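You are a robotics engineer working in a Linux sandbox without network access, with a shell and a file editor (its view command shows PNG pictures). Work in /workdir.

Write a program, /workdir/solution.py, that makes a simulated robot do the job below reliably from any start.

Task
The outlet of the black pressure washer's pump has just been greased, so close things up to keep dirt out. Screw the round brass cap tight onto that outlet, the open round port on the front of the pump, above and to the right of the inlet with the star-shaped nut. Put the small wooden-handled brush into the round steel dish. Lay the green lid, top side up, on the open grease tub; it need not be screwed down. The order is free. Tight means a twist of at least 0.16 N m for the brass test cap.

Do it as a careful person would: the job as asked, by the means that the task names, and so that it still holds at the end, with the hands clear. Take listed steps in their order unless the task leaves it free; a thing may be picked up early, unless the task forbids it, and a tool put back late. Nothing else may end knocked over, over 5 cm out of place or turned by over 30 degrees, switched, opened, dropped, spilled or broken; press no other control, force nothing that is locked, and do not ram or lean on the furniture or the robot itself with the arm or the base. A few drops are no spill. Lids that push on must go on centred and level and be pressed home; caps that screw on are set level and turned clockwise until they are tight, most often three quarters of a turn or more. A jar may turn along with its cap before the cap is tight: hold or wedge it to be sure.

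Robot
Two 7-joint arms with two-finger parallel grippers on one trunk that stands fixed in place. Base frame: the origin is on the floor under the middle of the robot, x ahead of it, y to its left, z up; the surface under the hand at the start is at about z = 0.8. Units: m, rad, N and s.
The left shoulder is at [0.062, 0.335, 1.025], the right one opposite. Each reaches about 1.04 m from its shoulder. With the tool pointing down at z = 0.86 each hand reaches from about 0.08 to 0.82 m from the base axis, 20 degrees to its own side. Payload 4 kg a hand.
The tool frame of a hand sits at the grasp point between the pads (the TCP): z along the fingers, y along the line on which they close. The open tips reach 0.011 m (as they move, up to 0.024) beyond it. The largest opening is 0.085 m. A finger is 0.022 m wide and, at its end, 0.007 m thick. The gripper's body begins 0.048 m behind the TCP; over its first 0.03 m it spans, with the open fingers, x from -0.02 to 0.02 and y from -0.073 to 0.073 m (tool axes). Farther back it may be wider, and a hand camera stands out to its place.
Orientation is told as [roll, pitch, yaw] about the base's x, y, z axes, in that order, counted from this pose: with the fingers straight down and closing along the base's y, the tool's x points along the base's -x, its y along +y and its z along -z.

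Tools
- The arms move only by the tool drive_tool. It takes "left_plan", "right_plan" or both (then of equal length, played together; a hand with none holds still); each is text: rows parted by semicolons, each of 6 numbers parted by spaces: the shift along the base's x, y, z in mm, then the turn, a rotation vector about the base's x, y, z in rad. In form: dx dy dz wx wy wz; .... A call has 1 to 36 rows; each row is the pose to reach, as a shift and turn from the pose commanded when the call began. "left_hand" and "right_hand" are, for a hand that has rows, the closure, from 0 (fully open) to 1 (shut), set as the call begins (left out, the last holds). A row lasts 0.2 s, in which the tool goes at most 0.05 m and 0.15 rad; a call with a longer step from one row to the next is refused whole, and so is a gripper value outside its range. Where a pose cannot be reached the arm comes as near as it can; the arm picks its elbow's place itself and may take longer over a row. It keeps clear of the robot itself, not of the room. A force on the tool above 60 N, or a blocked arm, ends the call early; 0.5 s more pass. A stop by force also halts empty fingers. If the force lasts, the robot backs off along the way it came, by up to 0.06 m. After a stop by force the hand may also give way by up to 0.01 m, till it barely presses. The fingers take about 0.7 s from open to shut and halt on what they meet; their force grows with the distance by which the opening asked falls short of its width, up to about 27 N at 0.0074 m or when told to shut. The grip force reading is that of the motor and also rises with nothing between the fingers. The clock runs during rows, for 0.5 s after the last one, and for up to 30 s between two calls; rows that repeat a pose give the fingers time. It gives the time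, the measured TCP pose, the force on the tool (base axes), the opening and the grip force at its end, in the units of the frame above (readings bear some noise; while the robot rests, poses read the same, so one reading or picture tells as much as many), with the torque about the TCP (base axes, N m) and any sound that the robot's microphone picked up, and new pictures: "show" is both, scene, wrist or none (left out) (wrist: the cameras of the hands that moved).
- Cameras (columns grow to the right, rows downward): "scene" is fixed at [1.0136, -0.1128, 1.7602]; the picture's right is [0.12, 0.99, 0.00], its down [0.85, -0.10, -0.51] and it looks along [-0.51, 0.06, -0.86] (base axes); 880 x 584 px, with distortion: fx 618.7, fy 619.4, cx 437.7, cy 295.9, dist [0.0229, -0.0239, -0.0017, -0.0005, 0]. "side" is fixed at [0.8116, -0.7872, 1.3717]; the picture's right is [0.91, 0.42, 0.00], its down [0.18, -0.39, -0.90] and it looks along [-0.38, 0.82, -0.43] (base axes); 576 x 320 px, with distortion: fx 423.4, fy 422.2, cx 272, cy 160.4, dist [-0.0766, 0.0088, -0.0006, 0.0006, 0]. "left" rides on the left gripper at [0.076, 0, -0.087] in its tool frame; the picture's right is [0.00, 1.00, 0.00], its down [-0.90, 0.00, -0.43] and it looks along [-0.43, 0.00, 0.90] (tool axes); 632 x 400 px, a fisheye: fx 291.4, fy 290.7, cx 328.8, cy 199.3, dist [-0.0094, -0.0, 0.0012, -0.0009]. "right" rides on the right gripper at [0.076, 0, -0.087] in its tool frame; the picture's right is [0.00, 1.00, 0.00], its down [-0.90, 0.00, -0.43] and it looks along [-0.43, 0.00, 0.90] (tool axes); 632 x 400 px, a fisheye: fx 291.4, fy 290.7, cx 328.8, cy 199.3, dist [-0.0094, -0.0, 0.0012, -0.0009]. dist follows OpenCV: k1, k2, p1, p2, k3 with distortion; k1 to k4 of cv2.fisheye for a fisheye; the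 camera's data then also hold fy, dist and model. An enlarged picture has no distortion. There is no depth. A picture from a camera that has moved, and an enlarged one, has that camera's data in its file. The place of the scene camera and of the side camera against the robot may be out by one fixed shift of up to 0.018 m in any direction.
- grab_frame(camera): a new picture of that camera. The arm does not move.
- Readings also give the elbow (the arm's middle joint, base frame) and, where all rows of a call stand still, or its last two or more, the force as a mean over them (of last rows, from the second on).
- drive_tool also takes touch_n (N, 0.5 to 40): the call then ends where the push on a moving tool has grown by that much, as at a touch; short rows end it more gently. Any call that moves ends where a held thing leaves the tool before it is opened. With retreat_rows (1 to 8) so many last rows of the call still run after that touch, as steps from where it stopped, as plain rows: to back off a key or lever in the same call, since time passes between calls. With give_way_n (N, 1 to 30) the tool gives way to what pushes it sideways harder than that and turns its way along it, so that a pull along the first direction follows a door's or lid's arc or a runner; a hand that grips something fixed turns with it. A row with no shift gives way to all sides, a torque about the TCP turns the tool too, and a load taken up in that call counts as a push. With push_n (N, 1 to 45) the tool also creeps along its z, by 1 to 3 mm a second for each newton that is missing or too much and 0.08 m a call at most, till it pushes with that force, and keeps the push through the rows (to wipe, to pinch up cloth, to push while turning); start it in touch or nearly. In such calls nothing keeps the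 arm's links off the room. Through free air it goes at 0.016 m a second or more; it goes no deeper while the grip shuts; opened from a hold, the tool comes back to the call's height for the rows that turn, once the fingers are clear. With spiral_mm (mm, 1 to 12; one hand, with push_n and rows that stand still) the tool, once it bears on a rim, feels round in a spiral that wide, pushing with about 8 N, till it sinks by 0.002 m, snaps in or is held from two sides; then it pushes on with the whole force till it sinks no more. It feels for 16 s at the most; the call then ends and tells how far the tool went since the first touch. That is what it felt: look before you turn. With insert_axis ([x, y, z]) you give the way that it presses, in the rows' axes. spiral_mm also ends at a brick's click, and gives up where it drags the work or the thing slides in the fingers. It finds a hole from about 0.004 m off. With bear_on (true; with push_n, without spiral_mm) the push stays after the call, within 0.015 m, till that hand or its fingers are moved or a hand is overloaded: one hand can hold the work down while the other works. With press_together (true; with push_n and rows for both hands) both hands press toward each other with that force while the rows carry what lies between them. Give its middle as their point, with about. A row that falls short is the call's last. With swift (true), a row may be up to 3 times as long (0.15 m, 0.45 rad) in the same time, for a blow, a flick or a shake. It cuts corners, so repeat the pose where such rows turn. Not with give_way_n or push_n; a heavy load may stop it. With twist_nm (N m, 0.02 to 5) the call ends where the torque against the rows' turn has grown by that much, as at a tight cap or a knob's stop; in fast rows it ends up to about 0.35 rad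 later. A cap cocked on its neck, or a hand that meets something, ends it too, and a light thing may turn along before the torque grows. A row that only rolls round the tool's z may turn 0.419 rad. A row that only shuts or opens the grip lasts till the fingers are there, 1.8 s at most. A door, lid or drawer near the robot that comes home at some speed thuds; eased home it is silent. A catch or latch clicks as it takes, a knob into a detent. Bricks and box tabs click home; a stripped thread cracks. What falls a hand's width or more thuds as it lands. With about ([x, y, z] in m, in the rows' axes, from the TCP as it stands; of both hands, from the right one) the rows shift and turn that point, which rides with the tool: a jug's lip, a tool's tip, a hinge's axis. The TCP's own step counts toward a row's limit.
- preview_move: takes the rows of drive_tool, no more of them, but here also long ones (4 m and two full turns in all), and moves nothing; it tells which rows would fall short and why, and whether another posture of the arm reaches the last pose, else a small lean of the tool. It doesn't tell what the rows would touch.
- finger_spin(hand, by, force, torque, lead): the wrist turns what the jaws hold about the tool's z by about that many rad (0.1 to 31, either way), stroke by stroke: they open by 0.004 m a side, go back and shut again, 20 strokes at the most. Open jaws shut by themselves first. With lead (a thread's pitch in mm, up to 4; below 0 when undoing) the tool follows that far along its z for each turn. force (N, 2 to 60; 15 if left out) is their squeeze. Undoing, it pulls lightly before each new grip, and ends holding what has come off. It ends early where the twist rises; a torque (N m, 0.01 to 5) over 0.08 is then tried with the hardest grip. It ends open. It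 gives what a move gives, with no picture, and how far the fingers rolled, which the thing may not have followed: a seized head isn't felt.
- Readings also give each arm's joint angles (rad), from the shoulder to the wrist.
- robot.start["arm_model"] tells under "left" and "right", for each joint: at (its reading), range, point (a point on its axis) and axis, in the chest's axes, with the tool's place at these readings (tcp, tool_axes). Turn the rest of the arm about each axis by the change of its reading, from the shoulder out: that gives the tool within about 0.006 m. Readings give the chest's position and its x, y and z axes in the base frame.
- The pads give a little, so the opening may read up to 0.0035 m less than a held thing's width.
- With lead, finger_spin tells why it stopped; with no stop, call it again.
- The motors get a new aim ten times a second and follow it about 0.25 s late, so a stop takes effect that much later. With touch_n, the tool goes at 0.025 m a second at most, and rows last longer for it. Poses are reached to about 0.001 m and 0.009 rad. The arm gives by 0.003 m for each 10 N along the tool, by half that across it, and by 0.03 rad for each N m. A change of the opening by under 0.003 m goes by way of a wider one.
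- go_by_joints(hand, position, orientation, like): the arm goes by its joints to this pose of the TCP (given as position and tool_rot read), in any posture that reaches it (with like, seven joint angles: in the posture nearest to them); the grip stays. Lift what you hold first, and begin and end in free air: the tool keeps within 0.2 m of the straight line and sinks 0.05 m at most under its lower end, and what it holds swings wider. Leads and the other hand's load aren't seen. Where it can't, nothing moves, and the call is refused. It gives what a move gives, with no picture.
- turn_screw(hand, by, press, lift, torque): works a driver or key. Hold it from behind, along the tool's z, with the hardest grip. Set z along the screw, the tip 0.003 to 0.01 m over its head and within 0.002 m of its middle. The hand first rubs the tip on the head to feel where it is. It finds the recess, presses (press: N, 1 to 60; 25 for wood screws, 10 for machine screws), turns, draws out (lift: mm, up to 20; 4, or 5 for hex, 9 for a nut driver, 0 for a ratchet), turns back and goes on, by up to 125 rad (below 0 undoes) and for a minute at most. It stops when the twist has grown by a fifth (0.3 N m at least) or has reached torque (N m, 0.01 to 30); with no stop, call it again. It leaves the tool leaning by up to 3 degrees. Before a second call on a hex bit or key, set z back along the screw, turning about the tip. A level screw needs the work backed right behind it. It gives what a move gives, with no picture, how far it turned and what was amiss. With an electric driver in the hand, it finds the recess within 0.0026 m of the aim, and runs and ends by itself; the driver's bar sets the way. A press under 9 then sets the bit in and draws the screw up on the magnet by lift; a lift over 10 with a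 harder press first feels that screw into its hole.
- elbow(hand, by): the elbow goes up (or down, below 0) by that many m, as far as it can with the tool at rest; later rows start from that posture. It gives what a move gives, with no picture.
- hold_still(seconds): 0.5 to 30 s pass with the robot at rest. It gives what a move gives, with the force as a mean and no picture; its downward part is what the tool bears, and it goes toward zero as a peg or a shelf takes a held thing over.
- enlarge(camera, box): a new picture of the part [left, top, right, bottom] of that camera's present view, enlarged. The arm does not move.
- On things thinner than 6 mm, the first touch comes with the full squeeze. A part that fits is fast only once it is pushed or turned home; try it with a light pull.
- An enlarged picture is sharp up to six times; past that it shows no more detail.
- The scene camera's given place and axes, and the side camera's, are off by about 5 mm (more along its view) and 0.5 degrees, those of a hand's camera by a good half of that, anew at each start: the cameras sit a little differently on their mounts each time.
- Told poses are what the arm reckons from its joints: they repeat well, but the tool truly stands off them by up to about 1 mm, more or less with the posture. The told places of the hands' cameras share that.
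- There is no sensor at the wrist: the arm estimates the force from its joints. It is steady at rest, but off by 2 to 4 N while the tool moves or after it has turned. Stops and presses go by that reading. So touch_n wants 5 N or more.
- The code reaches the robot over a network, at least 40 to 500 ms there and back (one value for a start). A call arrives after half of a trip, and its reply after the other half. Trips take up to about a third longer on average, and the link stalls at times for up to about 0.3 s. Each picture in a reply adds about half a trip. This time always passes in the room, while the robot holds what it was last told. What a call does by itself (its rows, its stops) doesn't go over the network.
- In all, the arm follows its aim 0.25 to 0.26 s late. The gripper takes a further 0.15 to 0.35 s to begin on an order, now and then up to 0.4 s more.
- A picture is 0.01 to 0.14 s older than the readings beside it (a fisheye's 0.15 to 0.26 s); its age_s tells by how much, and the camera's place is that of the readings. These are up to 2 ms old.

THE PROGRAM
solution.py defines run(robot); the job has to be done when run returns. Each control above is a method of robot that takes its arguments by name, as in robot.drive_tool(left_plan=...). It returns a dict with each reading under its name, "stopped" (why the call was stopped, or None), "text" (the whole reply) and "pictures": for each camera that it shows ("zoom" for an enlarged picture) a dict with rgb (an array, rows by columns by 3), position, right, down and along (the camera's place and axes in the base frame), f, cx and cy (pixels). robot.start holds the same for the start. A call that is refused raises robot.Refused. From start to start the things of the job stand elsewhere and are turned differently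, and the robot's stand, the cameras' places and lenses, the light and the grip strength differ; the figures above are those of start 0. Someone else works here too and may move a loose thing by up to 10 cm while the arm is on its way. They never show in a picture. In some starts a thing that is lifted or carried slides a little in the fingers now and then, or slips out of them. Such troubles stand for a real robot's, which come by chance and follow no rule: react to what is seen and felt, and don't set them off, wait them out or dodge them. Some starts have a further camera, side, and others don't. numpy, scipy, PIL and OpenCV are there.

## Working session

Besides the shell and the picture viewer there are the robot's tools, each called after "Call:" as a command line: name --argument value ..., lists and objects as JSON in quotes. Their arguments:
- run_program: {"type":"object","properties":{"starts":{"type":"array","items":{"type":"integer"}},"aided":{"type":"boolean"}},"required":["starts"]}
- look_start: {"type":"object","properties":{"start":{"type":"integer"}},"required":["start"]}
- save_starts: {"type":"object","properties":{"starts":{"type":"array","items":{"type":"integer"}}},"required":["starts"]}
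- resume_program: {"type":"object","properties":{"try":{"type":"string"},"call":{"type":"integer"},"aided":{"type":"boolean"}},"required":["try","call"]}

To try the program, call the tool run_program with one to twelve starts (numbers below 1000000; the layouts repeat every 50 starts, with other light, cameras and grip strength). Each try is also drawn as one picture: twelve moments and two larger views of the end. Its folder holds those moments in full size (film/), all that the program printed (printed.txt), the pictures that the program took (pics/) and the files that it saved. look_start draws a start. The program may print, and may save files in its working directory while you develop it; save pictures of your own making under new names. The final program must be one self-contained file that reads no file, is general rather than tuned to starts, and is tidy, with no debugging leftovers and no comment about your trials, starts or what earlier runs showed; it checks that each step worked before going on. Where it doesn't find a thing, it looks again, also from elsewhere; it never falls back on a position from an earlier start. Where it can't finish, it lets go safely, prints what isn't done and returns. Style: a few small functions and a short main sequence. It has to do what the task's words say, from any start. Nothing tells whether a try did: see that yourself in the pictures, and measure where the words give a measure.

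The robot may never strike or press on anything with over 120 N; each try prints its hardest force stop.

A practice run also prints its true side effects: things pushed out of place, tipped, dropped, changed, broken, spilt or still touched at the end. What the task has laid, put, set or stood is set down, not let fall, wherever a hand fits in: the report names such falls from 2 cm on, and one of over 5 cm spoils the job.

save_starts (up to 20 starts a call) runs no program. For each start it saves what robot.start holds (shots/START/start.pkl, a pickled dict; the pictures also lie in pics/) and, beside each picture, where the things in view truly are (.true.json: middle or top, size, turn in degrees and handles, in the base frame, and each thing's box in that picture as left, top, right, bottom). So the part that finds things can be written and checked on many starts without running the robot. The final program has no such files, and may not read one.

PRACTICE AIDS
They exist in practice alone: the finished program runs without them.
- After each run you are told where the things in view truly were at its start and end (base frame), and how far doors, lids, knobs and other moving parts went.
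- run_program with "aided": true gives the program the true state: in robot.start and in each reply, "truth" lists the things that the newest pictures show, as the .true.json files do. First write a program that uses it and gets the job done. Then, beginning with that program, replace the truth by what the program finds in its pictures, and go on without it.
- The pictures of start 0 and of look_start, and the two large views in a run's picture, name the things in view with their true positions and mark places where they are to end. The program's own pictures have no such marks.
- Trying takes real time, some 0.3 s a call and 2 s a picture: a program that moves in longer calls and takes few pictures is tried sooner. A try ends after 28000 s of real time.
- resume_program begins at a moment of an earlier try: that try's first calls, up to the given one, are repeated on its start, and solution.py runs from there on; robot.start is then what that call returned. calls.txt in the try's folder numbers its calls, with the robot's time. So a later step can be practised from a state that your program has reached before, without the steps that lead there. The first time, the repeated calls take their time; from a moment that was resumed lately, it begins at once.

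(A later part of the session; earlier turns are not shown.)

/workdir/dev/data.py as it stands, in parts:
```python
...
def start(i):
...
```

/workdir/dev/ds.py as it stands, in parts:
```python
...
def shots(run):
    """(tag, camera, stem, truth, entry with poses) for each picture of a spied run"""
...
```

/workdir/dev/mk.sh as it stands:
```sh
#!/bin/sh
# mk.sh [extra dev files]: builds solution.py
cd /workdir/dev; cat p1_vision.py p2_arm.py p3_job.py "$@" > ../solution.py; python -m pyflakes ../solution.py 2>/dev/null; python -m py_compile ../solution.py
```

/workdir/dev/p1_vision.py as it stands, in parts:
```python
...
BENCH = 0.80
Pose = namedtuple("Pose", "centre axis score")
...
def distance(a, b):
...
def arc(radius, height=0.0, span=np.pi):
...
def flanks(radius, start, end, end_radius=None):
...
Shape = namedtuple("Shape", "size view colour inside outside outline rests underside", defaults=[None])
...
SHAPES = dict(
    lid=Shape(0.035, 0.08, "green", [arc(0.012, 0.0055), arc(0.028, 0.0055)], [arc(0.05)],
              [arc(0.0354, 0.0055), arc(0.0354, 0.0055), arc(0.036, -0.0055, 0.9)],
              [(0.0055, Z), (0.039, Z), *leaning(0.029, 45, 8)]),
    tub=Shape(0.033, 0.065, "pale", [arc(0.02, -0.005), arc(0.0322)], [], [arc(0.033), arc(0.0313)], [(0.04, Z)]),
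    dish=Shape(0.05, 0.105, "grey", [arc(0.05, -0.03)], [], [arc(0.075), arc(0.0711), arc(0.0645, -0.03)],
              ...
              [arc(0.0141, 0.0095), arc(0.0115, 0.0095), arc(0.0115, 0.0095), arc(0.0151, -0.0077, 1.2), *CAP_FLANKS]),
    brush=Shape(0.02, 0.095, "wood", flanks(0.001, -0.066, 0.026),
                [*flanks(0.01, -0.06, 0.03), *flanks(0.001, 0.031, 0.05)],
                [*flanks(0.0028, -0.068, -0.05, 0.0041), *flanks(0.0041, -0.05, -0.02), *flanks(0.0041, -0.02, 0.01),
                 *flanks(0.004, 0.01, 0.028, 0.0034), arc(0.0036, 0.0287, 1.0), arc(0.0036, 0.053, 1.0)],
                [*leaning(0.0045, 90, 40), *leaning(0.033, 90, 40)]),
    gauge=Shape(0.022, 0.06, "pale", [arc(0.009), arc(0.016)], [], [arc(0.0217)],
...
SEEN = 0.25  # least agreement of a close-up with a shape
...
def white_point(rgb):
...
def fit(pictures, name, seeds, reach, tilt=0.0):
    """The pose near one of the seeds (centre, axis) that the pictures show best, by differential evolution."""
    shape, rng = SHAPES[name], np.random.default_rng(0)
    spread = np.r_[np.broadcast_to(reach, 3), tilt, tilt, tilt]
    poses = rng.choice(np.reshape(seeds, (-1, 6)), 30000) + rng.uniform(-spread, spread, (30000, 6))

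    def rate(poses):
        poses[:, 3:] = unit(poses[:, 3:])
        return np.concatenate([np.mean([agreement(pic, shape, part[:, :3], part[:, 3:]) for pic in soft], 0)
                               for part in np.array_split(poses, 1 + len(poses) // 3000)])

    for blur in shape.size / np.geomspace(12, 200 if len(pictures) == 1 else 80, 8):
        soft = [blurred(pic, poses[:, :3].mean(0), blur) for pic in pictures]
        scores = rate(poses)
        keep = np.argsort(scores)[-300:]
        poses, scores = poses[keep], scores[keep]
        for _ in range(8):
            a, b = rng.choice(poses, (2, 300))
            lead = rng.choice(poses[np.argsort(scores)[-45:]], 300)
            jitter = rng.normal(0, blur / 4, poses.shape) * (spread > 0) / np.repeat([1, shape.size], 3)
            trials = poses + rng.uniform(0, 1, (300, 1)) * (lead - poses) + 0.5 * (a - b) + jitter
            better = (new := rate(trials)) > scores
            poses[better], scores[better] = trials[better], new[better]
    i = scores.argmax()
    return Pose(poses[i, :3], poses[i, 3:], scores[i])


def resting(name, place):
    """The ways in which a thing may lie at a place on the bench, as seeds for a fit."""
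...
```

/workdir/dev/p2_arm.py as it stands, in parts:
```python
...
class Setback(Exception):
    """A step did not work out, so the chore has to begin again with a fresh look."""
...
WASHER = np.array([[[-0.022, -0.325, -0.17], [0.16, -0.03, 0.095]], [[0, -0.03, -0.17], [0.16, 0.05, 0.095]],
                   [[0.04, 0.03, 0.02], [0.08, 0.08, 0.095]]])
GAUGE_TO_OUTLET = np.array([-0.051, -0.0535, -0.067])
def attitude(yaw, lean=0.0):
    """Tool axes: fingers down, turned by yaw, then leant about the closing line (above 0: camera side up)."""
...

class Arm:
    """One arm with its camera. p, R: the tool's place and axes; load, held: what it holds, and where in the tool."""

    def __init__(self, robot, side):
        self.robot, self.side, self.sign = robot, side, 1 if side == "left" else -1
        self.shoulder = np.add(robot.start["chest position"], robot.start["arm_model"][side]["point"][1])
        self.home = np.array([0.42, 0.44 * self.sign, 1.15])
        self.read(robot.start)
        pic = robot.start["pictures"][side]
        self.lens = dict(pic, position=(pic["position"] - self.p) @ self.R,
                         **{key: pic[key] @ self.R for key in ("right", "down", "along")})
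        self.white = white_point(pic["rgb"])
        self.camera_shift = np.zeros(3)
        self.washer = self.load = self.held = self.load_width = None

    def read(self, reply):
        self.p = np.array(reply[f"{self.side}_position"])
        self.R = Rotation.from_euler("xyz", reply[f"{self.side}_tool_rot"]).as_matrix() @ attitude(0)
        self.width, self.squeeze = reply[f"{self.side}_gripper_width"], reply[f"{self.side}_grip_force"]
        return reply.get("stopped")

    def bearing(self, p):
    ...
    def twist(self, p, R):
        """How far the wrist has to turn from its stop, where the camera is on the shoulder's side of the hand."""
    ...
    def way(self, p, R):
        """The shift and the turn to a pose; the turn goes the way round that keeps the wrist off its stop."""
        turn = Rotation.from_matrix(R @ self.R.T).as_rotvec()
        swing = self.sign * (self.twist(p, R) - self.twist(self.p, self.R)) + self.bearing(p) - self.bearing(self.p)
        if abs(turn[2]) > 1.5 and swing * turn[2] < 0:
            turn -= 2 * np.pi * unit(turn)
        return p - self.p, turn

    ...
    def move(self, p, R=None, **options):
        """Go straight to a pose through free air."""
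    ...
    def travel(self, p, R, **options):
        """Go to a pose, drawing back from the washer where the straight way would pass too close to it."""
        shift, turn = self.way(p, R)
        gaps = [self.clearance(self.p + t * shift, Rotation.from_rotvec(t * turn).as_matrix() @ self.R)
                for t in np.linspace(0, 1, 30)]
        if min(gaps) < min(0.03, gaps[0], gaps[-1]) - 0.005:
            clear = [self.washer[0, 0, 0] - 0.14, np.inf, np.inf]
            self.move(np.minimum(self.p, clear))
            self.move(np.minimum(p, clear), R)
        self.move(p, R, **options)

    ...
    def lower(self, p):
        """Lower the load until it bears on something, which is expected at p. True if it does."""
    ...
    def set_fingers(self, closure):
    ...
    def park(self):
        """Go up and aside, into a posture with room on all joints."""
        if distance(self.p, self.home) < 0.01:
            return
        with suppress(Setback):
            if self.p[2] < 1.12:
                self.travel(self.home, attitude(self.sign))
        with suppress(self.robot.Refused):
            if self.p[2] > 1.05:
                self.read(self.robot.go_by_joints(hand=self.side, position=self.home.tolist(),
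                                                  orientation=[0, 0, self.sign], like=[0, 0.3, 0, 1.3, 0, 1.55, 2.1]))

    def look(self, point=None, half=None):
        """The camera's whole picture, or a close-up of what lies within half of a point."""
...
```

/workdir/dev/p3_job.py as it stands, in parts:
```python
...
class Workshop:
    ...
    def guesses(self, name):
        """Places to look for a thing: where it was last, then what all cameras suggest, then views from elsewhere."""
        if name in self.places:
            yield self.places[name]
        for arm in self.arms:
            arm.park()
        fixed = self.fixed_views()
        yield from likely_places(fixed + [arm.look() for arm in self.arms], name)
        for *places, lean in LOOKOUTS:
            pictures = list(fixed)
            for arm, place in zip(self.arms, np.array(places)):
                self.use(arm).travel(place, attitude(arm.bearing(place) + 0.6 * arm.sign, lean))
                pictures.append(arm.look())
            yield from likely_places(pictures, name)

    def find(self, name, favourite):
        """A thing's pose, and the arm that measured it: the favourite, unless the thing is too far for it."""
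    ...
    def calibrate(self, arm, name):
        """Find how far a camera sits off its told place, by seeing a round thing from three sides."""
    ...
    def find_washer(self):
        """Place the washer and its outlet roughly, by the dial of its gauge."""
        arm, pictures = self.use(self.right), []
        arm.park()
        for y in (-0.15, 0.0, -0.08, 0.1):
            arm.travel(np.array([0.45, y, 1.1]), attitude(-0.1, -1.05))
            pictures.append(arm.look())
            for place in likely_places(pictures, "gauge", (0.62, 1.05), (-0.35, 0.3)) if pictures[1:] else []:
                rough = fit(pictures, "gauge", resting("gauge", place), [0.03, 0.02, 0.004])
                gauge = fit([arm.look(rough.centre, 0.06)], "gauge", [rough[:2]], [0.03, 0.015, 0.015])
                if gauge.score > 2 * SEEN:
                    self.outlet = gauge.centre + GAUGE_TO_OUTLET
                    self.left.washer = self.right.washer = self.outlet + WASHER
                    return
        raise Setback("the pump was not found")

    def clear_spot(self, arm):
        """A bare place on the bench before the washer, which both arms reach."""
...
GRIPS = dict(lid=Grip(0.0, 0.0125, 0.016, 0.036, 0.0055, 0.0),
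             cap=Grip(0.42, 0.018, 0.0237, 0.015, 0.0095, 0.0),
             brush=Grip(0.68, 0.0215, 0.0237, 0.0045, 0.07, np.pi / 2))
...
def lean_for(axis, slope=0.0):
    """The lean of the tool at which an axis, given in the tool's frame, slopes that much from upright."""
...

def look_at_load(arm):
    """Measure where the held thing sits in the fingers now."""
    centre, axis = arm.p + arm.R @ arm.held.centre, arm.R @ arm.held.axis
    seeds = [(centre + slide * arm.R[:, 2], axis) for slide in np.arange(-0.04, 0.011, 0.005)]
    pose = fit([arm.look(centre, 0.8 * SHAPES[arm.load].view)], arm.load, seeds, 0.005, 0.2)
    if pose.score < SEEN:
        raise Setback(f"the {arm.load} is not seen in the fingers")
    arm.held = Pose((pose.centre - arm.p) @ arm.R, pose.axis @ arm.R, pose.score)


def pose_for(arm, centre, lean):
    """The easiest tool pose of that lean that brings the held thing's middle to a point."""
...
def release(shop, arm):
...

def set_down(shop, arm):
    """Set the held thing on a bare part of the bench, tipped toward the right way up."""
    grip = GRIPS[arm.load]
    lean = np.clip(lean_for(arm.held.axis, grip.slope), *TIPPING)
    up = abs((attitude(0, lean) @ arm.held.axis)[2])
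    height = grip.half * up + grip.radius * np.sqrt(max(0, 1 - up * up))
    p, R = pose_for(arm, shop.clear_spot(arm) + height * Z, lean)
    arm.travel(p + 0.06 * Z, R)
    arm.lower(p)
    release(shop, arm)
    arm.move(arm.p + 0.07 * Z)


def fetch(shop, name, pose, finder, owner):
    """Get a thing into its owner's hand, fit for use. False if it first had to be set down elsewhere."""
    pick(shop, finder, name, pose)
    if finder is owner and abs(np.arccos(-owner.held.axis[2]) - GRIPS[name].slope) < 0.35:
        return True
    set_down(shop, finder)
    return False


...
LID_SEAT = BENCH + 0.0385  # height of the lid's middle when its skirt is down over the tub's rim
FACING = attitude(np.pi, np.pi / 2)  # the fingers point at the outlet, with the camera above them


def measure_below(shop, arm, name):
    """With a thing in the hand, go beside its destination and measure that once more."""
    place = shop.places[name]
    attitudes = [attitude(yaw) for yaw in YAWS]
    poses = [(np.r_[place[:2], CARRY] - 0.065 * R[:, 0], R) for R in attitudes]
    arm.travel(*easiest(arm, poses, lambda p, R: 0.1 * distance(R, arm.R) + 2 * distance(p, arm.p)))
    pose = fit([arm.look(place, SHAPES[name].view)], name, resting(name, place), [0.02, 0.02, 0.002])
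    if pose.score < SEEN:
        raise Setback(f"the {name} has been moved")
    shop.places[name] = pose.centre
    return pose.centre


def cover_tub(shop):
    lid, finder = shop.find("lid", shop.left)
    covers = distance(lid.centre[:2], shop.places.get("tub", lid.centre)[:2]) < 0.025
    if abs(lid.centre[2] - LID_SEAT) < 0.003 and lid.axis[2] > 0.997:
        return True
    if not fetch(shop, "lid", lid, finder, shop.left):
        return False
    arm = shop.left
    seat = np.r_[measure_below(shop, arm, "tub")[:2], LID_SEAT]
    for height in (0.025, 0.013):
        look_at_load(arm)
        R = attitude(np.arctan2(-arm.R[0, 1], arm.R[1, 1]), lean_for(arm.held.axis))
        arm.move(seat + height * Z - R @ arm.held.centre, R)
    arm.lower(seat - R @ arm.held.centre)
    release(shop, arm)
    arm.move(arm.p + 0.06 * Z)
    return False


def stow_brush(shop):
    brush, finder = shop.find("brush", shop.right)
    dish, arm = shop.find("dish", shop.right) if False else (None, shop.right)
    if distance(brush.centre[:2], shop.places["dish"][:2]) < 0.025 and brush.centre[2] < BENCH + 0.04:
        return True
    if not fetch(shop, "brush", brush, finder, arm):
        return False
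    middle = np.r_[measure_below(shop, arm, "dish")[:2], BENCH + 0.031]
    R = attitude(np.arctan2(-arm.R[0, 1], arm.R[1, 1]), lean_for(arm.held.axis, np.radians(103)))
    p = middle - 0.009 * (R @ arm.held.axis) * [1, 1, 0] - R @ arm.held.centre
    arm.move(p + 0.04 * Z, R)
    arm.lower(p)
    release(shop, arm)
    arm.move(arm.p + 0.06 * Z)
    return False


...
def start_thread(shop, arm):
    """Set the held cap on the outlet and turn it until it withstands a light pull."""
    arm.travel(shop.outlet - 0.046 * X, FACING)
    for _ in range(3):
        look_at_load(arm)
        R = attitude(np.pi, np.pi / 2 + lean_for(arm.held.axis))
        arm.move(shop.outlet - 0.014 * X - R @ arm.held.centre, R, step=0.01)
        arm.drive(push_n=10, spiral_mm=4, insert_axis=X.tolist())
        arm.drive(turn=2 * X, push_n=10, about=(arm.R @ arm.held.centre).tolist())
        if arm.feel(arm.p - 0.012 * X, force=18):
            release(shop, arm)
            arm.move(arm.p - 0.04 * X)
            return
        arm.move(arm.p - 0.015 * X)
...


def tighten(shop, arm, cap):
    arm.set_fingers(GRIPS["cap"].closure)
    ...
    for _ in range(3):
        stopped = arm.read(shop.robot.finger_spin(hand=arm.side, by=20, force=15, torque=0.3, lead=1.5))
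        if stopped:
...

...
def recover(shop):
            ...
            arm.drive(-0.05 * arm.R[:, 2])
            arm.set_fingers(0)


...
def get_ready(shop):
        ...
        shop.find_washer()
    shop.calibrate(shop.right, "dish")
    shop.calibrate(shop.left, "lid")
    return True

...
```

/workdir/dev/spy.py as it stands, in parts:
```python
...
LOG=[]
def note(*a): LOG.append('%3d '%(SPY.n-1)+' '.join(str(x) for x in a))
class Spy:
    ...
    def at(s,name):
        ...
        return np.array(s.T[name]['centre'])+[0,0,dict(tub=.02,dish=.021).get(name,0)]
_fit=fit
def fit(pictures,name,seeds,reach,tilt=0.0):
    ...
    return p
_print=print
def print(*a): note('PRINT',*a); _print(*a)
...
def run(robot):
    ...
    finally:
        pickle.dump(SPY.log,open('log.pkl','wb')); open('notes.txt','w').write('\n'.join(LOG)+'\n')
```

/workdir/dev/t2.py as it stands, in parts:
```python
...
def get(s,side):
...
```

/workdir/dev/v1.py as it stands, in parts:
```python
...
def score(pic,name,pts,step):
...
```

View /workdir/view/a.png

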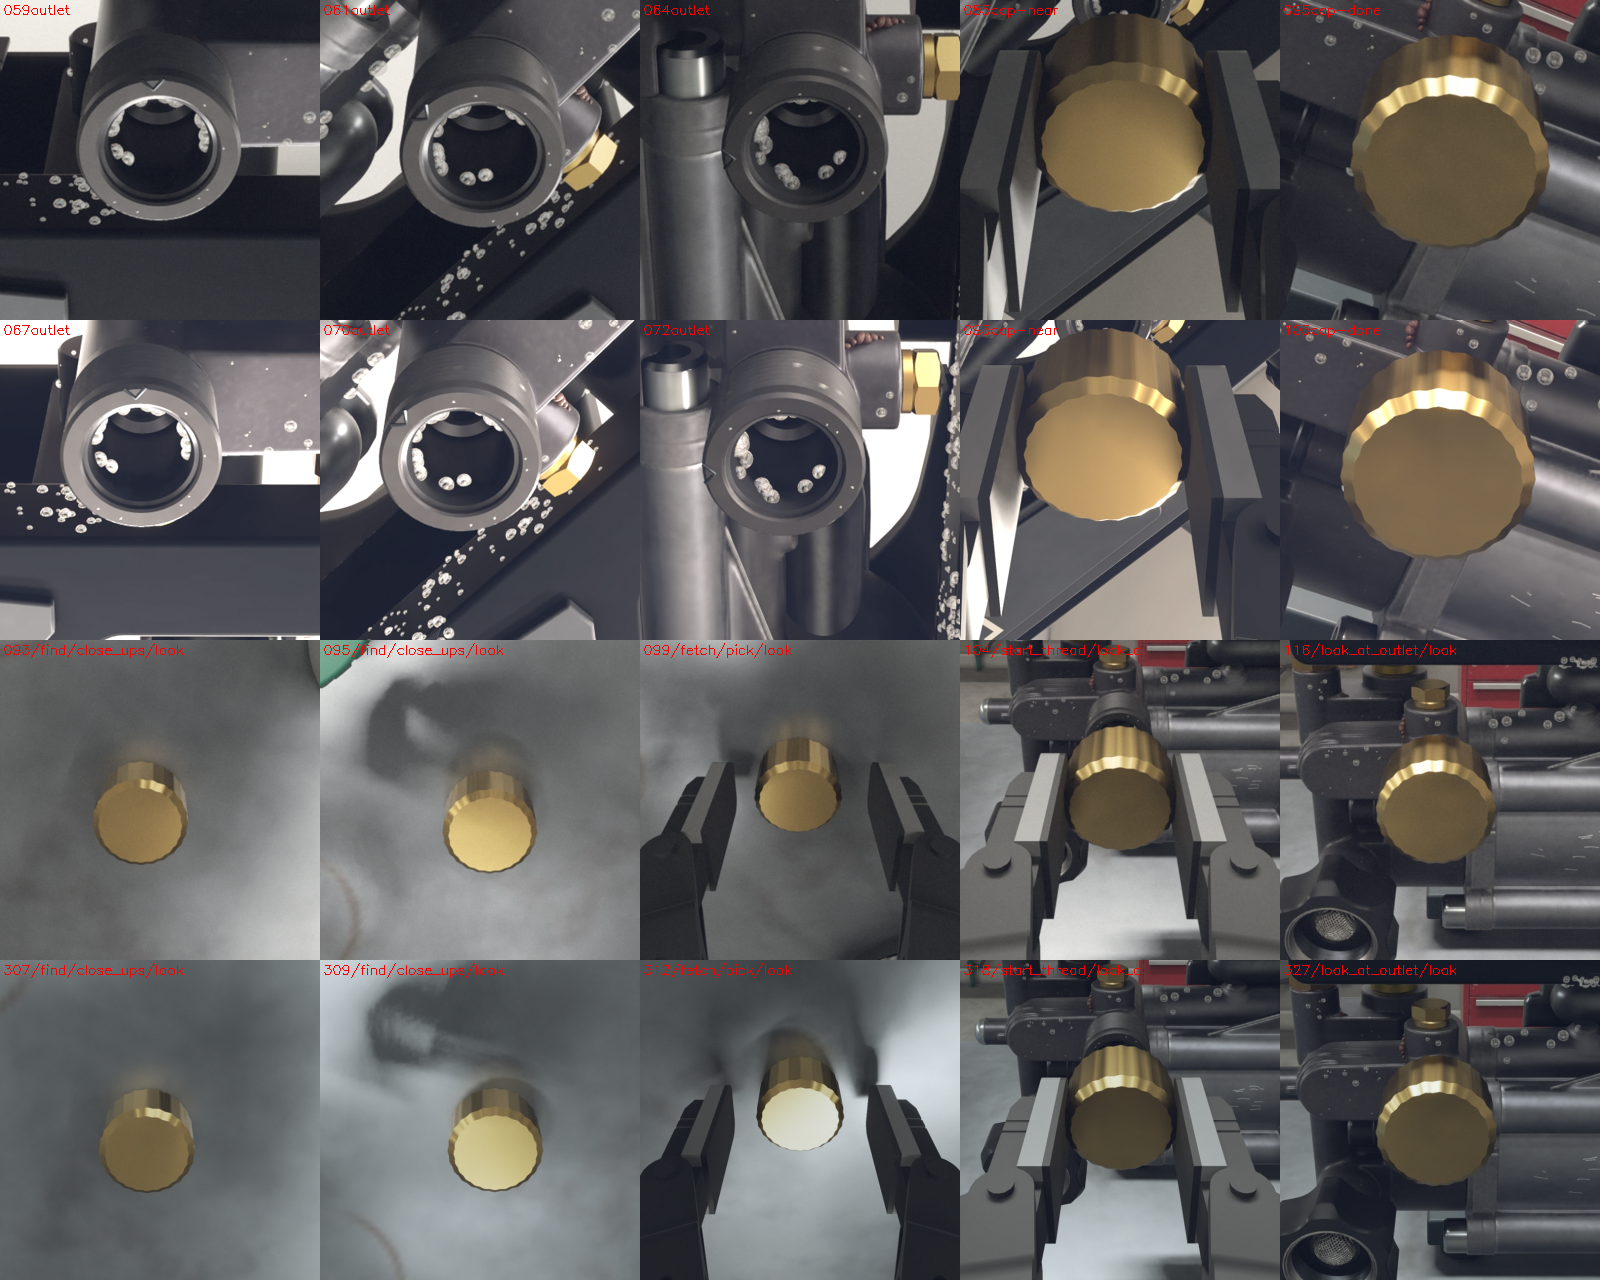

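```bash
cd /workdir && cp -r dev dev_c3 && python - <<'E'
import re
def sub(f,a,b):
    s=open(f).read(); assert s.count(a)==1,(f,a,s.count(a)); open(f,'w').write(s.replace(a,b))
f='dev/p1_vision.py'
sub(f,'''    brush=Shape(0.02, 0.095, "wood", flanks(0.001, -0.066, 0.026),
                [*flanks(0.01, -0.06, 0.03), *flanks(0.001, 0.031, 0.05)],
                [*flanks(0.0028, -0.068, -0.05, 0.0041), *flanks(0.0041, -0.05, -0.02), *flanks(0.0041, -0.02, 0.01),
                 *flanks(0.004, 0.01, 0.028, 0.0034), arc(0.0036, 0.0287, 1.0), arc(0.0036, 0.053, 1.0)],
''','''    brush=Shape(0.02, 0.105, "wood", flanks(0.001, -0.046, 0.046),
                [*flanks(0.01, -0.04, 0.05), *flanks(0.001, 0.052, 0.07)],
                [*flanks(0.0028, -0.047, -0.03, 0.0041), *flanks(0.0041, -0.03, 0.03),
                 *flanks(0.004, 0.03, 0.049, 0.0034), *flanks(0.0036, 0.051, 0.073), *flanks(0.004, 0.075, 0.088),
                 arc(0.0036, 0.0494, 1.0), arc(0.0036, 0.0737, 1.0)],
''')
sub(f,"spread = np.r_[np.broadcast_to(reach, 3), tilt, tilt, tilt]","spread = np.r_[np.broadcast_to(reach, 3), np.broadcast_to(tilt, 3)]")
f='dev/p2_arm.py'
sub(f,'''class Arm:''','''FACING = attitude(0, -np.pi / 2)  # the fingers point ahead, with the camera under them
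HUB = np.array([0.45, -0.08, 0.95]), attitude(-1.2)  # from here the right hand tips up to FACING without a wrist flip


class Arm:''')
sub(f,'''        pic = robot.start["pictures"][side]
        self.lens = dict(pic, position=(pic["position"] - self.p) @ self.R,
                         **{key: pic[key] @ self.R for key in ("right", "down", "along")})
        self.white = white_point(pic["rgb"])
        self.camera_shift = np.zeros(3)
''','''        self.lens = self.in_tool(robot.start["pictures"][side])
        self.white = white_point(self.lens["rgb"])
        self.camera_shift = np.zeros(3)
''')
sub(f,'''        return reply.get("stopped")
''','''        self.wrist, self.elbow = reply[f"{self.side}_joint angles"][6], reply[f"{self.side}_elbow"]
        return reply.get("stopped")

    def in_tool(self, pic):
        """The picture with its camera's place told in the tool's frame."""
        axes = {key: pic[key] @ self.R for key in ("right", "down", "along")}
        return dict(pic, position=(pic["position"] - self.p) @ self.R, **axes)
''')
sub(f,'''        swing = self.sign * (self.twist(p, R) - self.twist(self.p, self.R)) + self.bearing(p) - self.bearing(self.p)
        if abs(turn[2]) > 1.5 and swing * turn[2] < 0:
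''','''        roll = turn @ self.R[:, 2]
        if abs(roll) > 1.5 and not -2.4 < self.wrist + self.sign * (roll + self.bearing(p) - self.bearing(self.p)) < 3.9:
''')
sub(f,'''        """Go to a pose, drawing back from the washer where the straight way would pass too close to it."""
        shift, turn''','''        """Go to a pose, by way of the hub if the hand has to tip up or down."""
        if self.R[0, 2] > 0.9 > R[0, 2]:
            self.move(self.p - 0.05 * X, FACING)
        if (self.R[0, 2] > 0.9) != (R[0, 2] > 0.9):
            self.skirt(*HUB)
        self.skirt(p, R, **options)
        self.lift_elbow()

    def lift_elbow(self):
        if self.elbow[2] < 1.18:
            self.read(self.robot.elbow(hand=self.side, by=0.3))

    def skirt(self, p, R, **options):
        """Go to a pose, drawing back from the washer where the straight way would pass too close to it."""
        shift, turn''')
sub(f,'''            if self.p[2] < 1.12:
                self.travel(self.home, attitude(self.sign))
        with suppress(self.robot.Refused):
            if self.p[2] > 1.05:''','''            self.travel(self.home, attitude(self.sign))
        with suppress(self.robot.Refused):
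            if self.p[2] > 1.1 and self.p[0] < 0.5:''')
f='dev/p3_job.py'
sub(f,'''                rough = fit(pictures, "gauge", resting("gauge", place), [0.03, 0.02, 0.004])
                gauge = fit([arm.look(rough.centre, 0.06)], "gauge", [rough[:2]], [0.03, 0.015, 0.015])
                if gauge.score > 2 * SEEN:
                    self.outlet = gauge.centre + GAUGE_TO_OUTLET
                    self.left.washer = self.right.washer = self.outlet + WASHER
                    return
''','''                gauge = fit(pictures, "gauge", resting("gauge", place), [0.03, 0.02, 0.004])
                if gauge.score > 2 * SEEN:
                    self.outlet = gauge.centre + GAUGE_TO_OUTLET
                    self.left.washer = self.right.washer = self.outlet + WASHER
                    return arm.park()
''')
sub(f,'''    centre, axis = arm.p + arm.R @ arm.held.centre, arm.R @ arm.held.axis
    seeds = [(centre + slide * arm.R[:, 2], axis) for slide in np.arange(-0.04, 0.011, 0.005)]
    pose = fit([arm.look(centre, 0.8 * SHAPES[arm.load].view)], arm.load, seeds, 0.005, 0.2)
    if pose.score < SEEN:
        raise Setback(f"the {arm.load} is not seen in the fingers")
    arm.held = Pose((pose.centre - arm.p) @ arm.R, pose.axis @ arm.R, pose.score)
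''','''    pic = arm.in_tool(arm.look(arm.p + arm.R @ arm.held.centre, 0.8 * SHAPES[arm.load].view))
    seeds = [(arm.held.centre + slide * Z, arm.held.axis * [1, 0, 1]) for slide in np.arange(-0.04, 0.011, 0.005)]
    held = fit([pic], arm.load, seeds, [0.005, 0.002, 0.003], [0.15, 0, 0.15])
    if held.score < SEEN:
        raise Setback(f"the {arm.load} is not seen in the fingers")
    arm.held = held
    if askew(arm):
        raise Setback(f"the {arm.load} sits askew in the fingers")
''')
sub(f,'''def look_at_load(arm):''','''def askew(arm):
    return abs(np.arccos(np.clip(-arm.held.axis[2], -1, 1)) - GRIPS[arm.load].slope) > 0.25


def look_at_load(arm):''')
sub(f,"    if finder is owner and abs(np.arccos(-owner.held.axis[2]) - GRIPS[name].slope) < 0.35:","    if finder is owner and not askew(owner):")
sub(f,'''FACING = attitude(np.pi, np.pi / 2)  # the fingers point at the outlet, with the camera above them
''','')
sub(f,'''    place = shop.places[name]
    attitudes''','''    place = shop.places.pop(name)
    attitudes''')
sub(f,'''    covers = distance(lid.centre[:2], shop.places.get("tub", lid.centre)[:2]) < 0.025
    if abs(lid.centre[2] - LID_SEAT) < 0.003 and lid.axis[2] > 0.997:
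        return True
    if not fetch(shop, "lid", lid, finder, shop.left):
        return False
    arm = shop.left
    seat = np.r_[measure_below(shop, arm, "tub")[:2], LID_SEAT]
    for height in (0.025, 0.013):
        look_at_load(arm)
        R = attitude(np.arctan2(-arm.R[0, 1], arm.R[1, 1]), lean_for(arm.held.axis))
        arm.move(seat + height * Z - R @ arm.held.centre, R)
    arm.lower(seat - R @ arm.held.centre)
    release(shop, arm)
    arm.move(arm.p + 0.06 * Z)
    return False
''','''    if abs(lid.centre[2] - LID_SEAT) < 0.003 and lid.axis[2] > 0.997:
        return True
    if "tub" not in shop.places:
        shop.find("tub", shop.left)
    elif fetch(shop, "lid", lid, finder, shop.left):
        seat = np.r_[measure_below(shop, finder, "tub")[:2], LID_SEAT]
        look_at_load(finder)
        R = attitude(finder.yaw, lean_for(finder.held.axis))
        put(shop, finder, seat - R @ finder.held.centre, R, 0.02)
    return False
''')
sub(f,'''    dish, arm = shop.find("dish", shop.right) if False else (None, shop.right)
    if distance(brush.centre[:2], shop.places["dish"][:2]) < 0.025 and brush.centre[2] < BENCH + 0.04:
        return True
    if not fetch(shop, "brush", brush, finder, arm):
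        return False
    middle = np.r_[measure_below(shop, arm, "dish")[:2], BENCH + 0.031]
    R = attitude(np.arctan2(-arm.R[0, 1], arm.R[1, 1]), lean_for(arm.held.axis, np.radians(103)))
    p = middle - 0.009 * (R @ arm.held.axis) * [1, 1, 0] - R @ arm.held.centre
    arm.move(p + 0.04 * Z, R)
    arm.lower(p)
    release(shop, arm)
    arm.move(arm.p + 0.06 * Z)
    return False
''','''    middle = brush.centre + 0.021 * brush.axis
    if BENCH + 0.01 < middle[2] < BENCH + 0.04:
        dish = fit(shop.close_ups, "dish", resting("dish", middle), [0.03, 0.03, 0.002])
        if dish.score > SEEN and distance(dish.centre[:2], middle[:2]) < 0.025:
            return True
    if "dish" not in shop.places:
        shop.find("dish", shop.right)
    elif fetch(shop, "brush", brush, finder, shop.right):
        seat = np.r_[measure_below(shop, finder, "dish")[:2], BENCH + 0.029]
        R = attitude(finder.yaw, lean_for(finder.held.axis, np.radians(103)))
        put(shop, finder, seat - R @ (finder.held.centre + 0.03 * finder.held.axis), R, 0.04)
    return False
''')
sub(f,'''    p, R = pose_for(arm, shop.clear_spot(arm) + height * Z, lean)
    arm.travel(p + 0.06 * Z, R)
    arm.lower(p)
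    release(shop, arm)
    arm.move(arm.p + 0.07 * Z)
''','''    put(shop, arm, *pose_for(arm, shop.clear_spot(arm) + height * Z, lean), 0.06)
''')
sub(f,'''def set_down(shop, arm):''','''def put(shop, arm, p, R, height):
    """From that height above a tool pose, lower the held thing until it bears, let go and lift the hand."""
    arm.travel(p + height * Z, R)
    arm.lower(p)
    release(shop, arm)
    arm.move(arm.p + 0.06 * Z)


def set_down(shop, arm):''')
sub(f,"R = attitude(np.pi, np.pi / 2 + lean_for(arm.held.axis))","R = attitude(0, lean_for(arm.held.axis) - np.pi / 2)")
sub(f,'''        stopped = arm.read(shop.robot.finger_spin''','''        arm.lift_elbow()
        stopped = arm.read(shop.robot.finger_spin''')
sub(f,'''            arm.set_fingers(0)
''','''            arm.park()
''')
sub(f,'''    shop.calibrate(shop.right, "dish")
    shop.calibrate(shop.left, "lid")
''','''    for arm, name in (shop.right, "dish"), (shop.left, "lid"):
        if not arm.camera_shift.any():
            shop.calibrate(arm, name)
''')
f='dev/p2_arm.py'
sub(f,'''        self.width, self.squeeze =''','''        self.yaw = np.arctan2(-self.R[0, 1], self.R[1, 1])
        self.width, self.squeeze =''')
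f='dev/spy.py'
sub(f,"        s.n+=1\n","        for c,p in (r.get('pictures') or {}).items(): p['id']=(s.n,c)\n        s.n+=1\n        if 'leant' in r.get('text',''): LOG.append('%3d LEANT %s'%(s.n-1,[l for l in r['text'].split('\\n') if 'leant' in l]))\n        if name=='elbow': LOG.append('%3d ELBOW %s'%(s.n-1,s.tag))\n")
s=open(f).read()
a=s.index('_fit=fit'); b=s.index('_print=print')
s=s[:a]+'''_fit=fit; FITS=[]
def fit(pictures,name,seeds,reach,tilt=0.0):
    p=_fit(pictures,name,seeds,reach,tilt); fr=sys._getframe(1); who=fr.f_code.co_name; P,R=0*Z,np.eye(3)
    if who=='look_at_load': P,R=fr.f_locals['arm'].p,fr.f_locals['arm'].R
    c,ax=P+R@p.centre,R@p.axis
    try: tr=SPY.at(name); e=np.round((c+(0.0207*ax if name=='brush' else 0)-tr)*1000,1).tolist(); t=SPY.T.get(name,{}).get('tilt')
    except KeyError: tr=e=t=None
    FITS.append(dict(n=SPY.n-1,who=who,name=name,seeds=seeds,reach=reach,tilt=tilt,P=P,R=R,truth=tr,T=SPY.T.get(name),pose=tuple(p),pics=[{k:v for k,v in q.items() if np.ndim(v)<2} for q in pictures]))
    note('fit',who,name,'%.2f'%p.score,c.round(4).tolist(),'tilt %.1f'%np.degrees(np.arccos(np.clip(ax[2],-1,1))),'| err',e,'true tilt',t)
    return p
'''+s[b:]
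s=s.replace("open('notes.txt','w')","pickle.dump(FITS,open('fits.pkl','wb')); open('notes.txt','w')")
open(f,'w').write(s)
E
dev/mk.sh spy.py; python - <<'E'
import sys; sys.path.insert(0,'/workdir/dev')
from t2 import *
for r in ['runs/017_start3','runs/017_start22']:
    S=[s for s in shots(r) if s[0]=='stow_brush/find/close_ups/look']
    for k in range(0,min(8,len(S)),2):
        t=np.array(S[k][3]['brush']['centre']); pics=[get(s,'right') for s in S[k:k+2]]
        yaw=np.radians(S[k][3]['brush']['yaw'])
        t0=time.time(); p=fit(pics,'brush',resting('brush',t),[.025,.025,.008],.2)
        q=fit(pics,'brush',[(p.centre,-p.axis)],.002,.02)
        print(r,k,p.score.round(2),q.score.round(2),((p.centre+.0207*p.axis-t)*1000).round(1),p.axis.round(2),S[k][3]['brush']['yaw'],round(time.time()-t0,1))
E
```

```text
runs/017_start3 0 0.74 0.48 [ 1.9  1.8 -2.1] [0.13 0.99 0.04] 82.0 6.6
runs/017_start3 2 0.51 0.44 [ 0.7 -1.3 -0.9] [-0.01  0.96  0.29] 91.0 6.4
runs/017_start3 4 0.38 0.34 [ 0.3  0.9 -1.2] [0.7  0.68 0.22] 44.0 6.8
runs/017_start3 6 0.59 0.4 [2.3 1.6 0.9] [0.67 0.67 0.31] 45.0 6.2
runs/017_start22 0 0.67 0.51 [ 0.1 -2.8  2.9] [ 0.14  0.99 -0.02] 82.0 6.1
runs/017_start22 2 0.65 0.49 [ 0.2 -2.5  2.5] [ 0.13  0.99 -0.02] 83.0 6.8
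runs/017_start22 4 0.74 0.53 [-0.  -2.2  1.9] [0.12 0.99 0.  ] 83.0 6.8
runs/017_start22 6 0.76 0.54 [ 0.4 -2.6  2. ] [ 0.13  0.99 -0.01] 83.0 6.7
```

Call:
run_program --starts '[3,22,7,33]' --aided true

```text
start 3: the program ran to its end; ended at 697 s after 218 calls; force stops 0; side effects: none; picture: runs/019_start3/film.png
truly, at the start (base frame, m): small grease brush middle [0.586, -0.135, 0.804], turned 82.0 degrees; parts dish top [0.459, -0.19, 0.814], turned 172.0 degrees; pressure washer middle [0.824, -0.125, 0.929], turned -90.0 degrees; lid of the grease tub middle [0.444, 0.291, 0.805], turned -179.0 degrees; tub of silicone grease middle [0.513, 0.072, 0.82], turned -127.0 degrees; steel parts dish middle [0.459, -0.19, 0.821], turned 172.0 degrees; brass test cap middle [0.47, -0.02, 0.809], turned -90.0 degrees
truly, at the end (base frame, m): small grease brush middle [0.46, -0.199, 0.833], turned 90.0 degrees; parts dish top [0.459, -0.19, 0.814], turned 172.0 degrees; pressure washer middle [0.824, -0.125, 0.929], turned -90.0 degrees; lid of the grease tub middle [0.513, 0.071, 0.839], turned -178.0 degrees; tub of silicone grease middle [0.513, 0.071, 0.82], turned -127.0 degrees; steel parts dish middle [0.459, -0.19, 0.821], turned 172.0 degrees; cotton-tipped drying swab middle [0.65, -0.525, 0.804], turned -90.0 degrees; hose nipple for the inlet middle [0.585, 0.23, 0.821], turned -90.0 degrees; washer switch middle [0.734, -0.222, 0.929], turned to 0.0 degrees (shut 0.0, open 90.0); blue rag middle [0.692, 0.396, 0.804], its own corners [[0.555, 0.496, 0.803], [0.596, 0.26, 0.804], [0.829, 0.301, 0.803], [0.793, 0.53, 0.803]], 100% lying open
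truly, parts that move: washer switch turns from 0 (shut) to 90 (open) degrees: 0 at the start, 0 to 0 on the way, 0 at the end; washer hood turns from 0 (shut) to 100 (open) degrees: -0 at the start, -0 to -0 on the way, -0 at the end; pressure knob turns from 0 (shut) to 270 (open) degrees: 0 at the start, 0 to 0 on the way, -0 at the end; inlet swivel nut turns from 0 (shut) to 360 (open) degrees: -0 at the start, -0 to -0 on the way, 0 at the end; upper middle drawer of the work bench slides from 0 (shut) to 360 (open) mm: 0 at the start, 0 to 0 on the way, 0 at the end; motor fan turns from 0 (shut) to 360 (open) degrees: 0 at the start, 0 to 0 on the way, -0 at the end; lower middle drawer of the work bench slides from 0 (shut) to 360 (open) mm: 0 at the start, 0 to 0 on the way, 0 at the end; upper left drawer of the work bench slides from 0 (shut) to 360 (open) mm: 0 at the start, 0 to 0 on the way, 0 at the end
cap_outlet: the right hand did not get to [0.707 0.004 0.968]: out of reach
cap_outlet: the cap did not take the thread
All done.

start 22: the program ran to its end; ended at 1435 s after 488 calls; force stops 0; side effects: none; picture: runs/019_start22/film.png
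truly, at the start (base frame, m): small grease brush middle [0.536, -0.235, 0.804], turned 82.0 degrees; parts dish top [0.385, -0.508, 0.814], turned 59.0 degrees; pressure washer middle [0.774, -0.225, 0.929], turned -90.0 degrees; lid of the grease tub middle [0.415, 0.109, 0.805], turned 125.0 degrees; tub of silicone grease middle [0.506, -0.004, 0.82], turned -100.0 degrees; washer switch middle [0.684, -0.322, 0.929], turned to 0.0 degrees (shut 0.0, open 90.0); brass test cap middle [0.42, -0.12, 0.809], turned -90.0 degrees; washer hood middle [0.76, -0.245, 1.023], turned to -0.0 degrees (shut 0.0, open 100.0); hose nipple for the inlet middle [0.535, 0.13, 0.821], turned -90.0 degrees; steel parts dish middle [0.385, -0.508, 0.821], turned 59.0 degrees
truly, at the end (base frame, m): small grease brush middle [0.386, -0.517, 0.833], turned 90.0 degrees; parts dish top [0.385, -0.508, 0.814], turned 59.0 degrees; pressure washer middle [0.774, -0.225, 0.929], turned -90.0 degrees; lid of the grease tub middle [0.506, -0.004, 0.839], turned 125.0 degrees; tub of silicone grease middle [0.506, -0.004, 0.82], turned -100.0 degrees; steel parts dish middle [0.385, -0.508, 0.821], turned 59.0 degrees; washer switch middle [0.684, -0.322, 0.929], turned to 0.0 degrees (shut 0.0, open 90.0); washer hood middle [0.76, -0.245, 1.023], turned to -0.0 degrees (shut 0.0, open 100.0); motor fan middle [0.774, -0.401, 0.918], turned to 0.0 degrees (shut 0.0, open 360.0); bent steel pick middle [0.617, -0.242, 0.805], turned 86.0 degrees; blue rag middle [0.642, 0.296, 0.804], its own corners [[0.505, 0.396, 0.803], [0.546, 0.16, 0.804], [0.779, 0.201, 0.803], [0.743, 0.43, 0.803]], 100% lying open; cotton-tipped drying swab middle [0.6, -0.625, 0.804], turned -90.0 degrees
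truly, parts that move: washer switch turns from 0 (shut) to 90 (open) degrees: 0 at the start, 0 to 0 on the way, 0 at the end; washer hood turns from 0 (shut) to 100 (open) degrees: -0 at the start, -0 to -0 on the way, -0 at the end; motor fan turns from 0 (shut) to 360 (open) degrees: 0 at the start, 0 to 0 on the way, 0 at the end; pressure knob turns from 0 (shut) to 270 (open) degrees: 0 at the start, 0 to 0 on the way, 0 at the end; inlet swivel nut turns from 0 (shut) to 360 (open) degrees: -0 at the start, -0 to -0 on the way, 0 at the end; upper middle drawer of the work bench slides from 0 (shut) to 360 (open) mm: 0 at the start, 0 to 0 on the way, 0 at the end; release sleeve of the hose coupler slides from 0 (shut) to 5 (open) mm: -0 at the start, -0 to -0 on the way, -0 at the end; upper right drawer of the work bench slides from 0 (shut) to 360 (open) mm: 0 at the start, 0 to 0 on the way, 0 at the end
stow_brush: the fingers missed the brush
stow_brush: the fingers missed the brush
stow_brush: the fingers missed the brush
cap_outlet: the cap did not take the thread
cap_outlet: the cap has been moved
cap_outlet: the cap has been moved
cap_outlet: the cap has been moved
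cap_outlet: the cap has been moved
cap_outlet: the cap has been moved
cap_outlet: the cap has been moved
cap_outlet: the cap has been moved
cap_outlet: the cap did not take the thread
cap_outlet: the cap sits askew in the fingers
All done.

start 7: the program ran to its end; ended at 1345 s after 437 calls; force stops 0; side effects: test cap tipped; picture: runs/019_start7/film.png
truly, at the start (base frame, m): small grease brush middle [0.636, -0.185, 0.804], turned 82.0 degrees; parts dish top [0.452, -0.316, 0.814], turned 137.0 degrees; pressure washer middle [0.874, -0.175, 0.929], turned -90.0 degrees; lid of the grease tub middle [0.546, 0.238, 0.805], turned -1.0 degrees; tub of silicone grease middle [0.382, 0.073, 0.82], turned 82.0 degrees; steel parts dish middle [0.452, -0.316, 0.821], turned 137.0 degrees; brass test cap middle [0.52, -0.07, 0.809], turned -90.0 degrees
truly, at the end (base frame, m): small grease brush middle [0.452, -0.324, 0.833], turned 90.0 degrees; parts dish top [0.452, -0.316, 0.814], turned 137.0 degrees; pressure washer middle [0.874, -0.175, 0.929], turned -90.0 degrees; lid of the grease tub middle [0.382, 0.071, 0.839], turned 15.0 degrees; tub of silicone grease middle [0.382, 0.071, 0.82], turned 82.0 degrees; steel parts dish middle [0.452, -0.316, 0.821], turned 137.0 degrees; brass test cap middle [0.492, -0.227, 0.815], turned -33.0 degrees
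truly, parts that move: washer switch turns from 0 (shut) to 90 (open) degrees: 0 at the start, 0 to 0 on the way, 0 at the end; washer hood turns from 0 (shut) to 100 (open) degrees: -0 at the start, -0 to -0 on the way, -0 at the end; upper middle drawer of the work bench slides from 0 (shut) to 360 (open) mm: 0 at the start, 0 to 0 on the way, 0 at the end; inlet swivel nut turns from 0 (shut) to 360 (open) degrees: -0 at the start, -0 to -0 on the way, -0 at the end; pressure knob turns from 0 (shut) to 270 (open) degrees: 0 at the start, 0 to 0 on the way, 0 at the end; upper right drawer of the work bench slides from 0 (shut) to 360 (open) mm: 0 at the start, 0 to 0 on the way, 0 at the end; lower middle drawer of the work bench slides from 0 (shut) to 360 (open) mm: 0 at the start, 0 to 0 on the way, 0 at the end; upper left drawer of the work bench slides from 0 (shut) to 360 (open) mm: 0 at the start, 0 to 0 on the way, 0 at the end
cover_tub: the lid has been moved
cap_outlet: the cap has been moved
cap_outlet: the cap has been moved
cap_outlet: the cap slipped out of the fingers
cap_outlet: the cap has been moved
cap_outlet: the cap has been moved
cap_outlet: the cap has been moved
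cap_outlet: the cap has been moved
cap_outlet: the cap has been moved
cap_outlet: the cap has been moved
cap_outlet: the cap has been moved
cap_outlet: the cap has been moved
cap_outlet: the cap has been moved
cap_outlet: the cap has been moved
cap_outlet: the cap has been moved
cap_outlet: the cap has been moved
cap_outlet: the cap has been moved
cap_outlet: the cap has been moved
cap_outlet: the cap has been moved
cap_outlet: the cap has been moved
cap_outlet: the cap has been moved
Not done: cap_outlet

start 33: the program ran to its end; ended at 2630 s after 896 calls; force stops 0; side effects: test cap tipped; picture: runs/019_start33/film.png
truly, at the start (base frame, m): small grease brush middle [0.586, -0.135, 0.804], turned 82.0 degrees; parts dish top [0.404, -0.388, 0.814], turned -162.0 degrees; pressure washer middle [0.824, -0.124, 0.929], turned -90.0 degrees; lid of the grease tub middle [0.453, 0.134, 0.805], turned -86.0 degrees; tub of silicone grease middle [0.676, 0.105, 0.82], turned 24.0 degrees; brass test cap middle [0.47, -0.02, 0.809], turned -90.0 degrees; steel parts dish middle [0.404, -0.388, 0.821], turned -162.0 degrees
truly, at the end (base frame, m): small grease brush middle [0.493, -0.126, 0.804], turned 77.0 degrees; parts dish top [0.404, -0.388, 0.814], turned -162.0 degrees; pressure washer middle [0.824, -0.124, 0.929], turned -90.0 degrees; lid of the grease tub middle [0.679, 0.116, 0.839], turned -91.0 degrees; tub of silicone grease middle [0.679, 0.116, 0.82], turned 19.0 degrees; steel parts dish middle [0.404, -0.388, 0.821], turned -162.0 degrees; hose nipple for the inlet middle [0.585, 0.23, 0.821], turned -90.0 degrees; cotton-tipped drying swab middle [0.65, -0.525, 0.804], turned -90.0 degrees; brass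 test cap middle [0.505, 0.171, 0.815], turned -120.0 degrees; washer switch middle [0.734, -0.222, 0.929], turned to 0.0 degrees (shut 0.0, open 90.0); blue rag middle [0.691, 0.396, 0.804], its own corners [[0.555, 0.496, 0.803], [0.596, 0.26, 0.804], [0.829, 0.301, 0.803], [0.793, 0.53, 0.803]], 100% lying open
truly, parts that move: washer switch turns from 0 (shut) to 90 (open) degrees: 0 at the start, 0 to 0 on the way, 0 at the end; washer hood turns from 0 (shut) to 100 (open) degrees: -0 at the start, -0 to -0 on the way, -0 at the end; pressure knob turns from 0 (shut) to 270 (open) degrees: 0 at the start, 0 to 0 on the way, 0 at the end; inlet swivel nut turns from 0 (shut) to 360 (open) degrees: -0 at the start, -85.1 to -0 on the way, -85.1 at the end; upper middle drawer of the work bench slides from 0 (shut) to 360 (open) mm: 0 at the start, 0 to 0 on the way, 0 at the end; upper right drawer of the work bench slides from 0 (shut) to 360 (open) mm: 0 at the start, 0 to 0 on the way, 0 at the end; lower right drawer of the work bench slides from 0 (shut) to 360 (open) mm: 0 at the start, 0 to 0 on the way, 0 at the end; motor fan turns from 0 (shut) to 360 (open) degrees: 0 at the start, 0 to 0 on the way, 0 at the end
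stow_brush: the fingers missed the brush
stow_brush: the fingers missed the brush
stow_brush: the fingers missed the brush
stow_brush: the fingers missed the brush
stow_brush: the fingers missed the brush
stow_brush: the fingers missed the brush
stow_brush: the fingers missed the brush
stow_brush: the fingers missed the brush
stow_brush: the fingers missed the brush
cap_outlet: the cap is not seen in the fingers
cap_outlet: the cap did not take the thread
cap_outlet: the cap sits askew in the fingers
cap_outlet: the cap has been moved
cap_outlet: the cap has been moved
cap_outlet: the cap sits askew in the fingers
cap_outlet: the cap did not take the thread
cap_outlet: the cap has been moved
stow_brush: the fingers missed the brush
stow_brush: the fingers missed the brush
stow_brush: the fingers missed the brush
stow_brush: the fingers missed the brush
stow_brush: the fingers missed the brush
stow_brush: the fingers missed the brush
stow_brush: the fingers missed the brush
stow_brush: the fingers missed the brush
stow_brush: the fingers missed the brush
stow_brush: the fingers missed the brush
cap_outlet: the cap is not seen in the fingers
cap_outlet: the cap has been moved
cap_outlet: the cap has been moved
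cap_outlet: the cap sits askew in the fingers
cap_outlet: the cap did not take the thread
cap_outlet: the cap has been moved
cap_outlet: the cap is not seen in the fingers
Not done: stow_brush, cap_outlet
```

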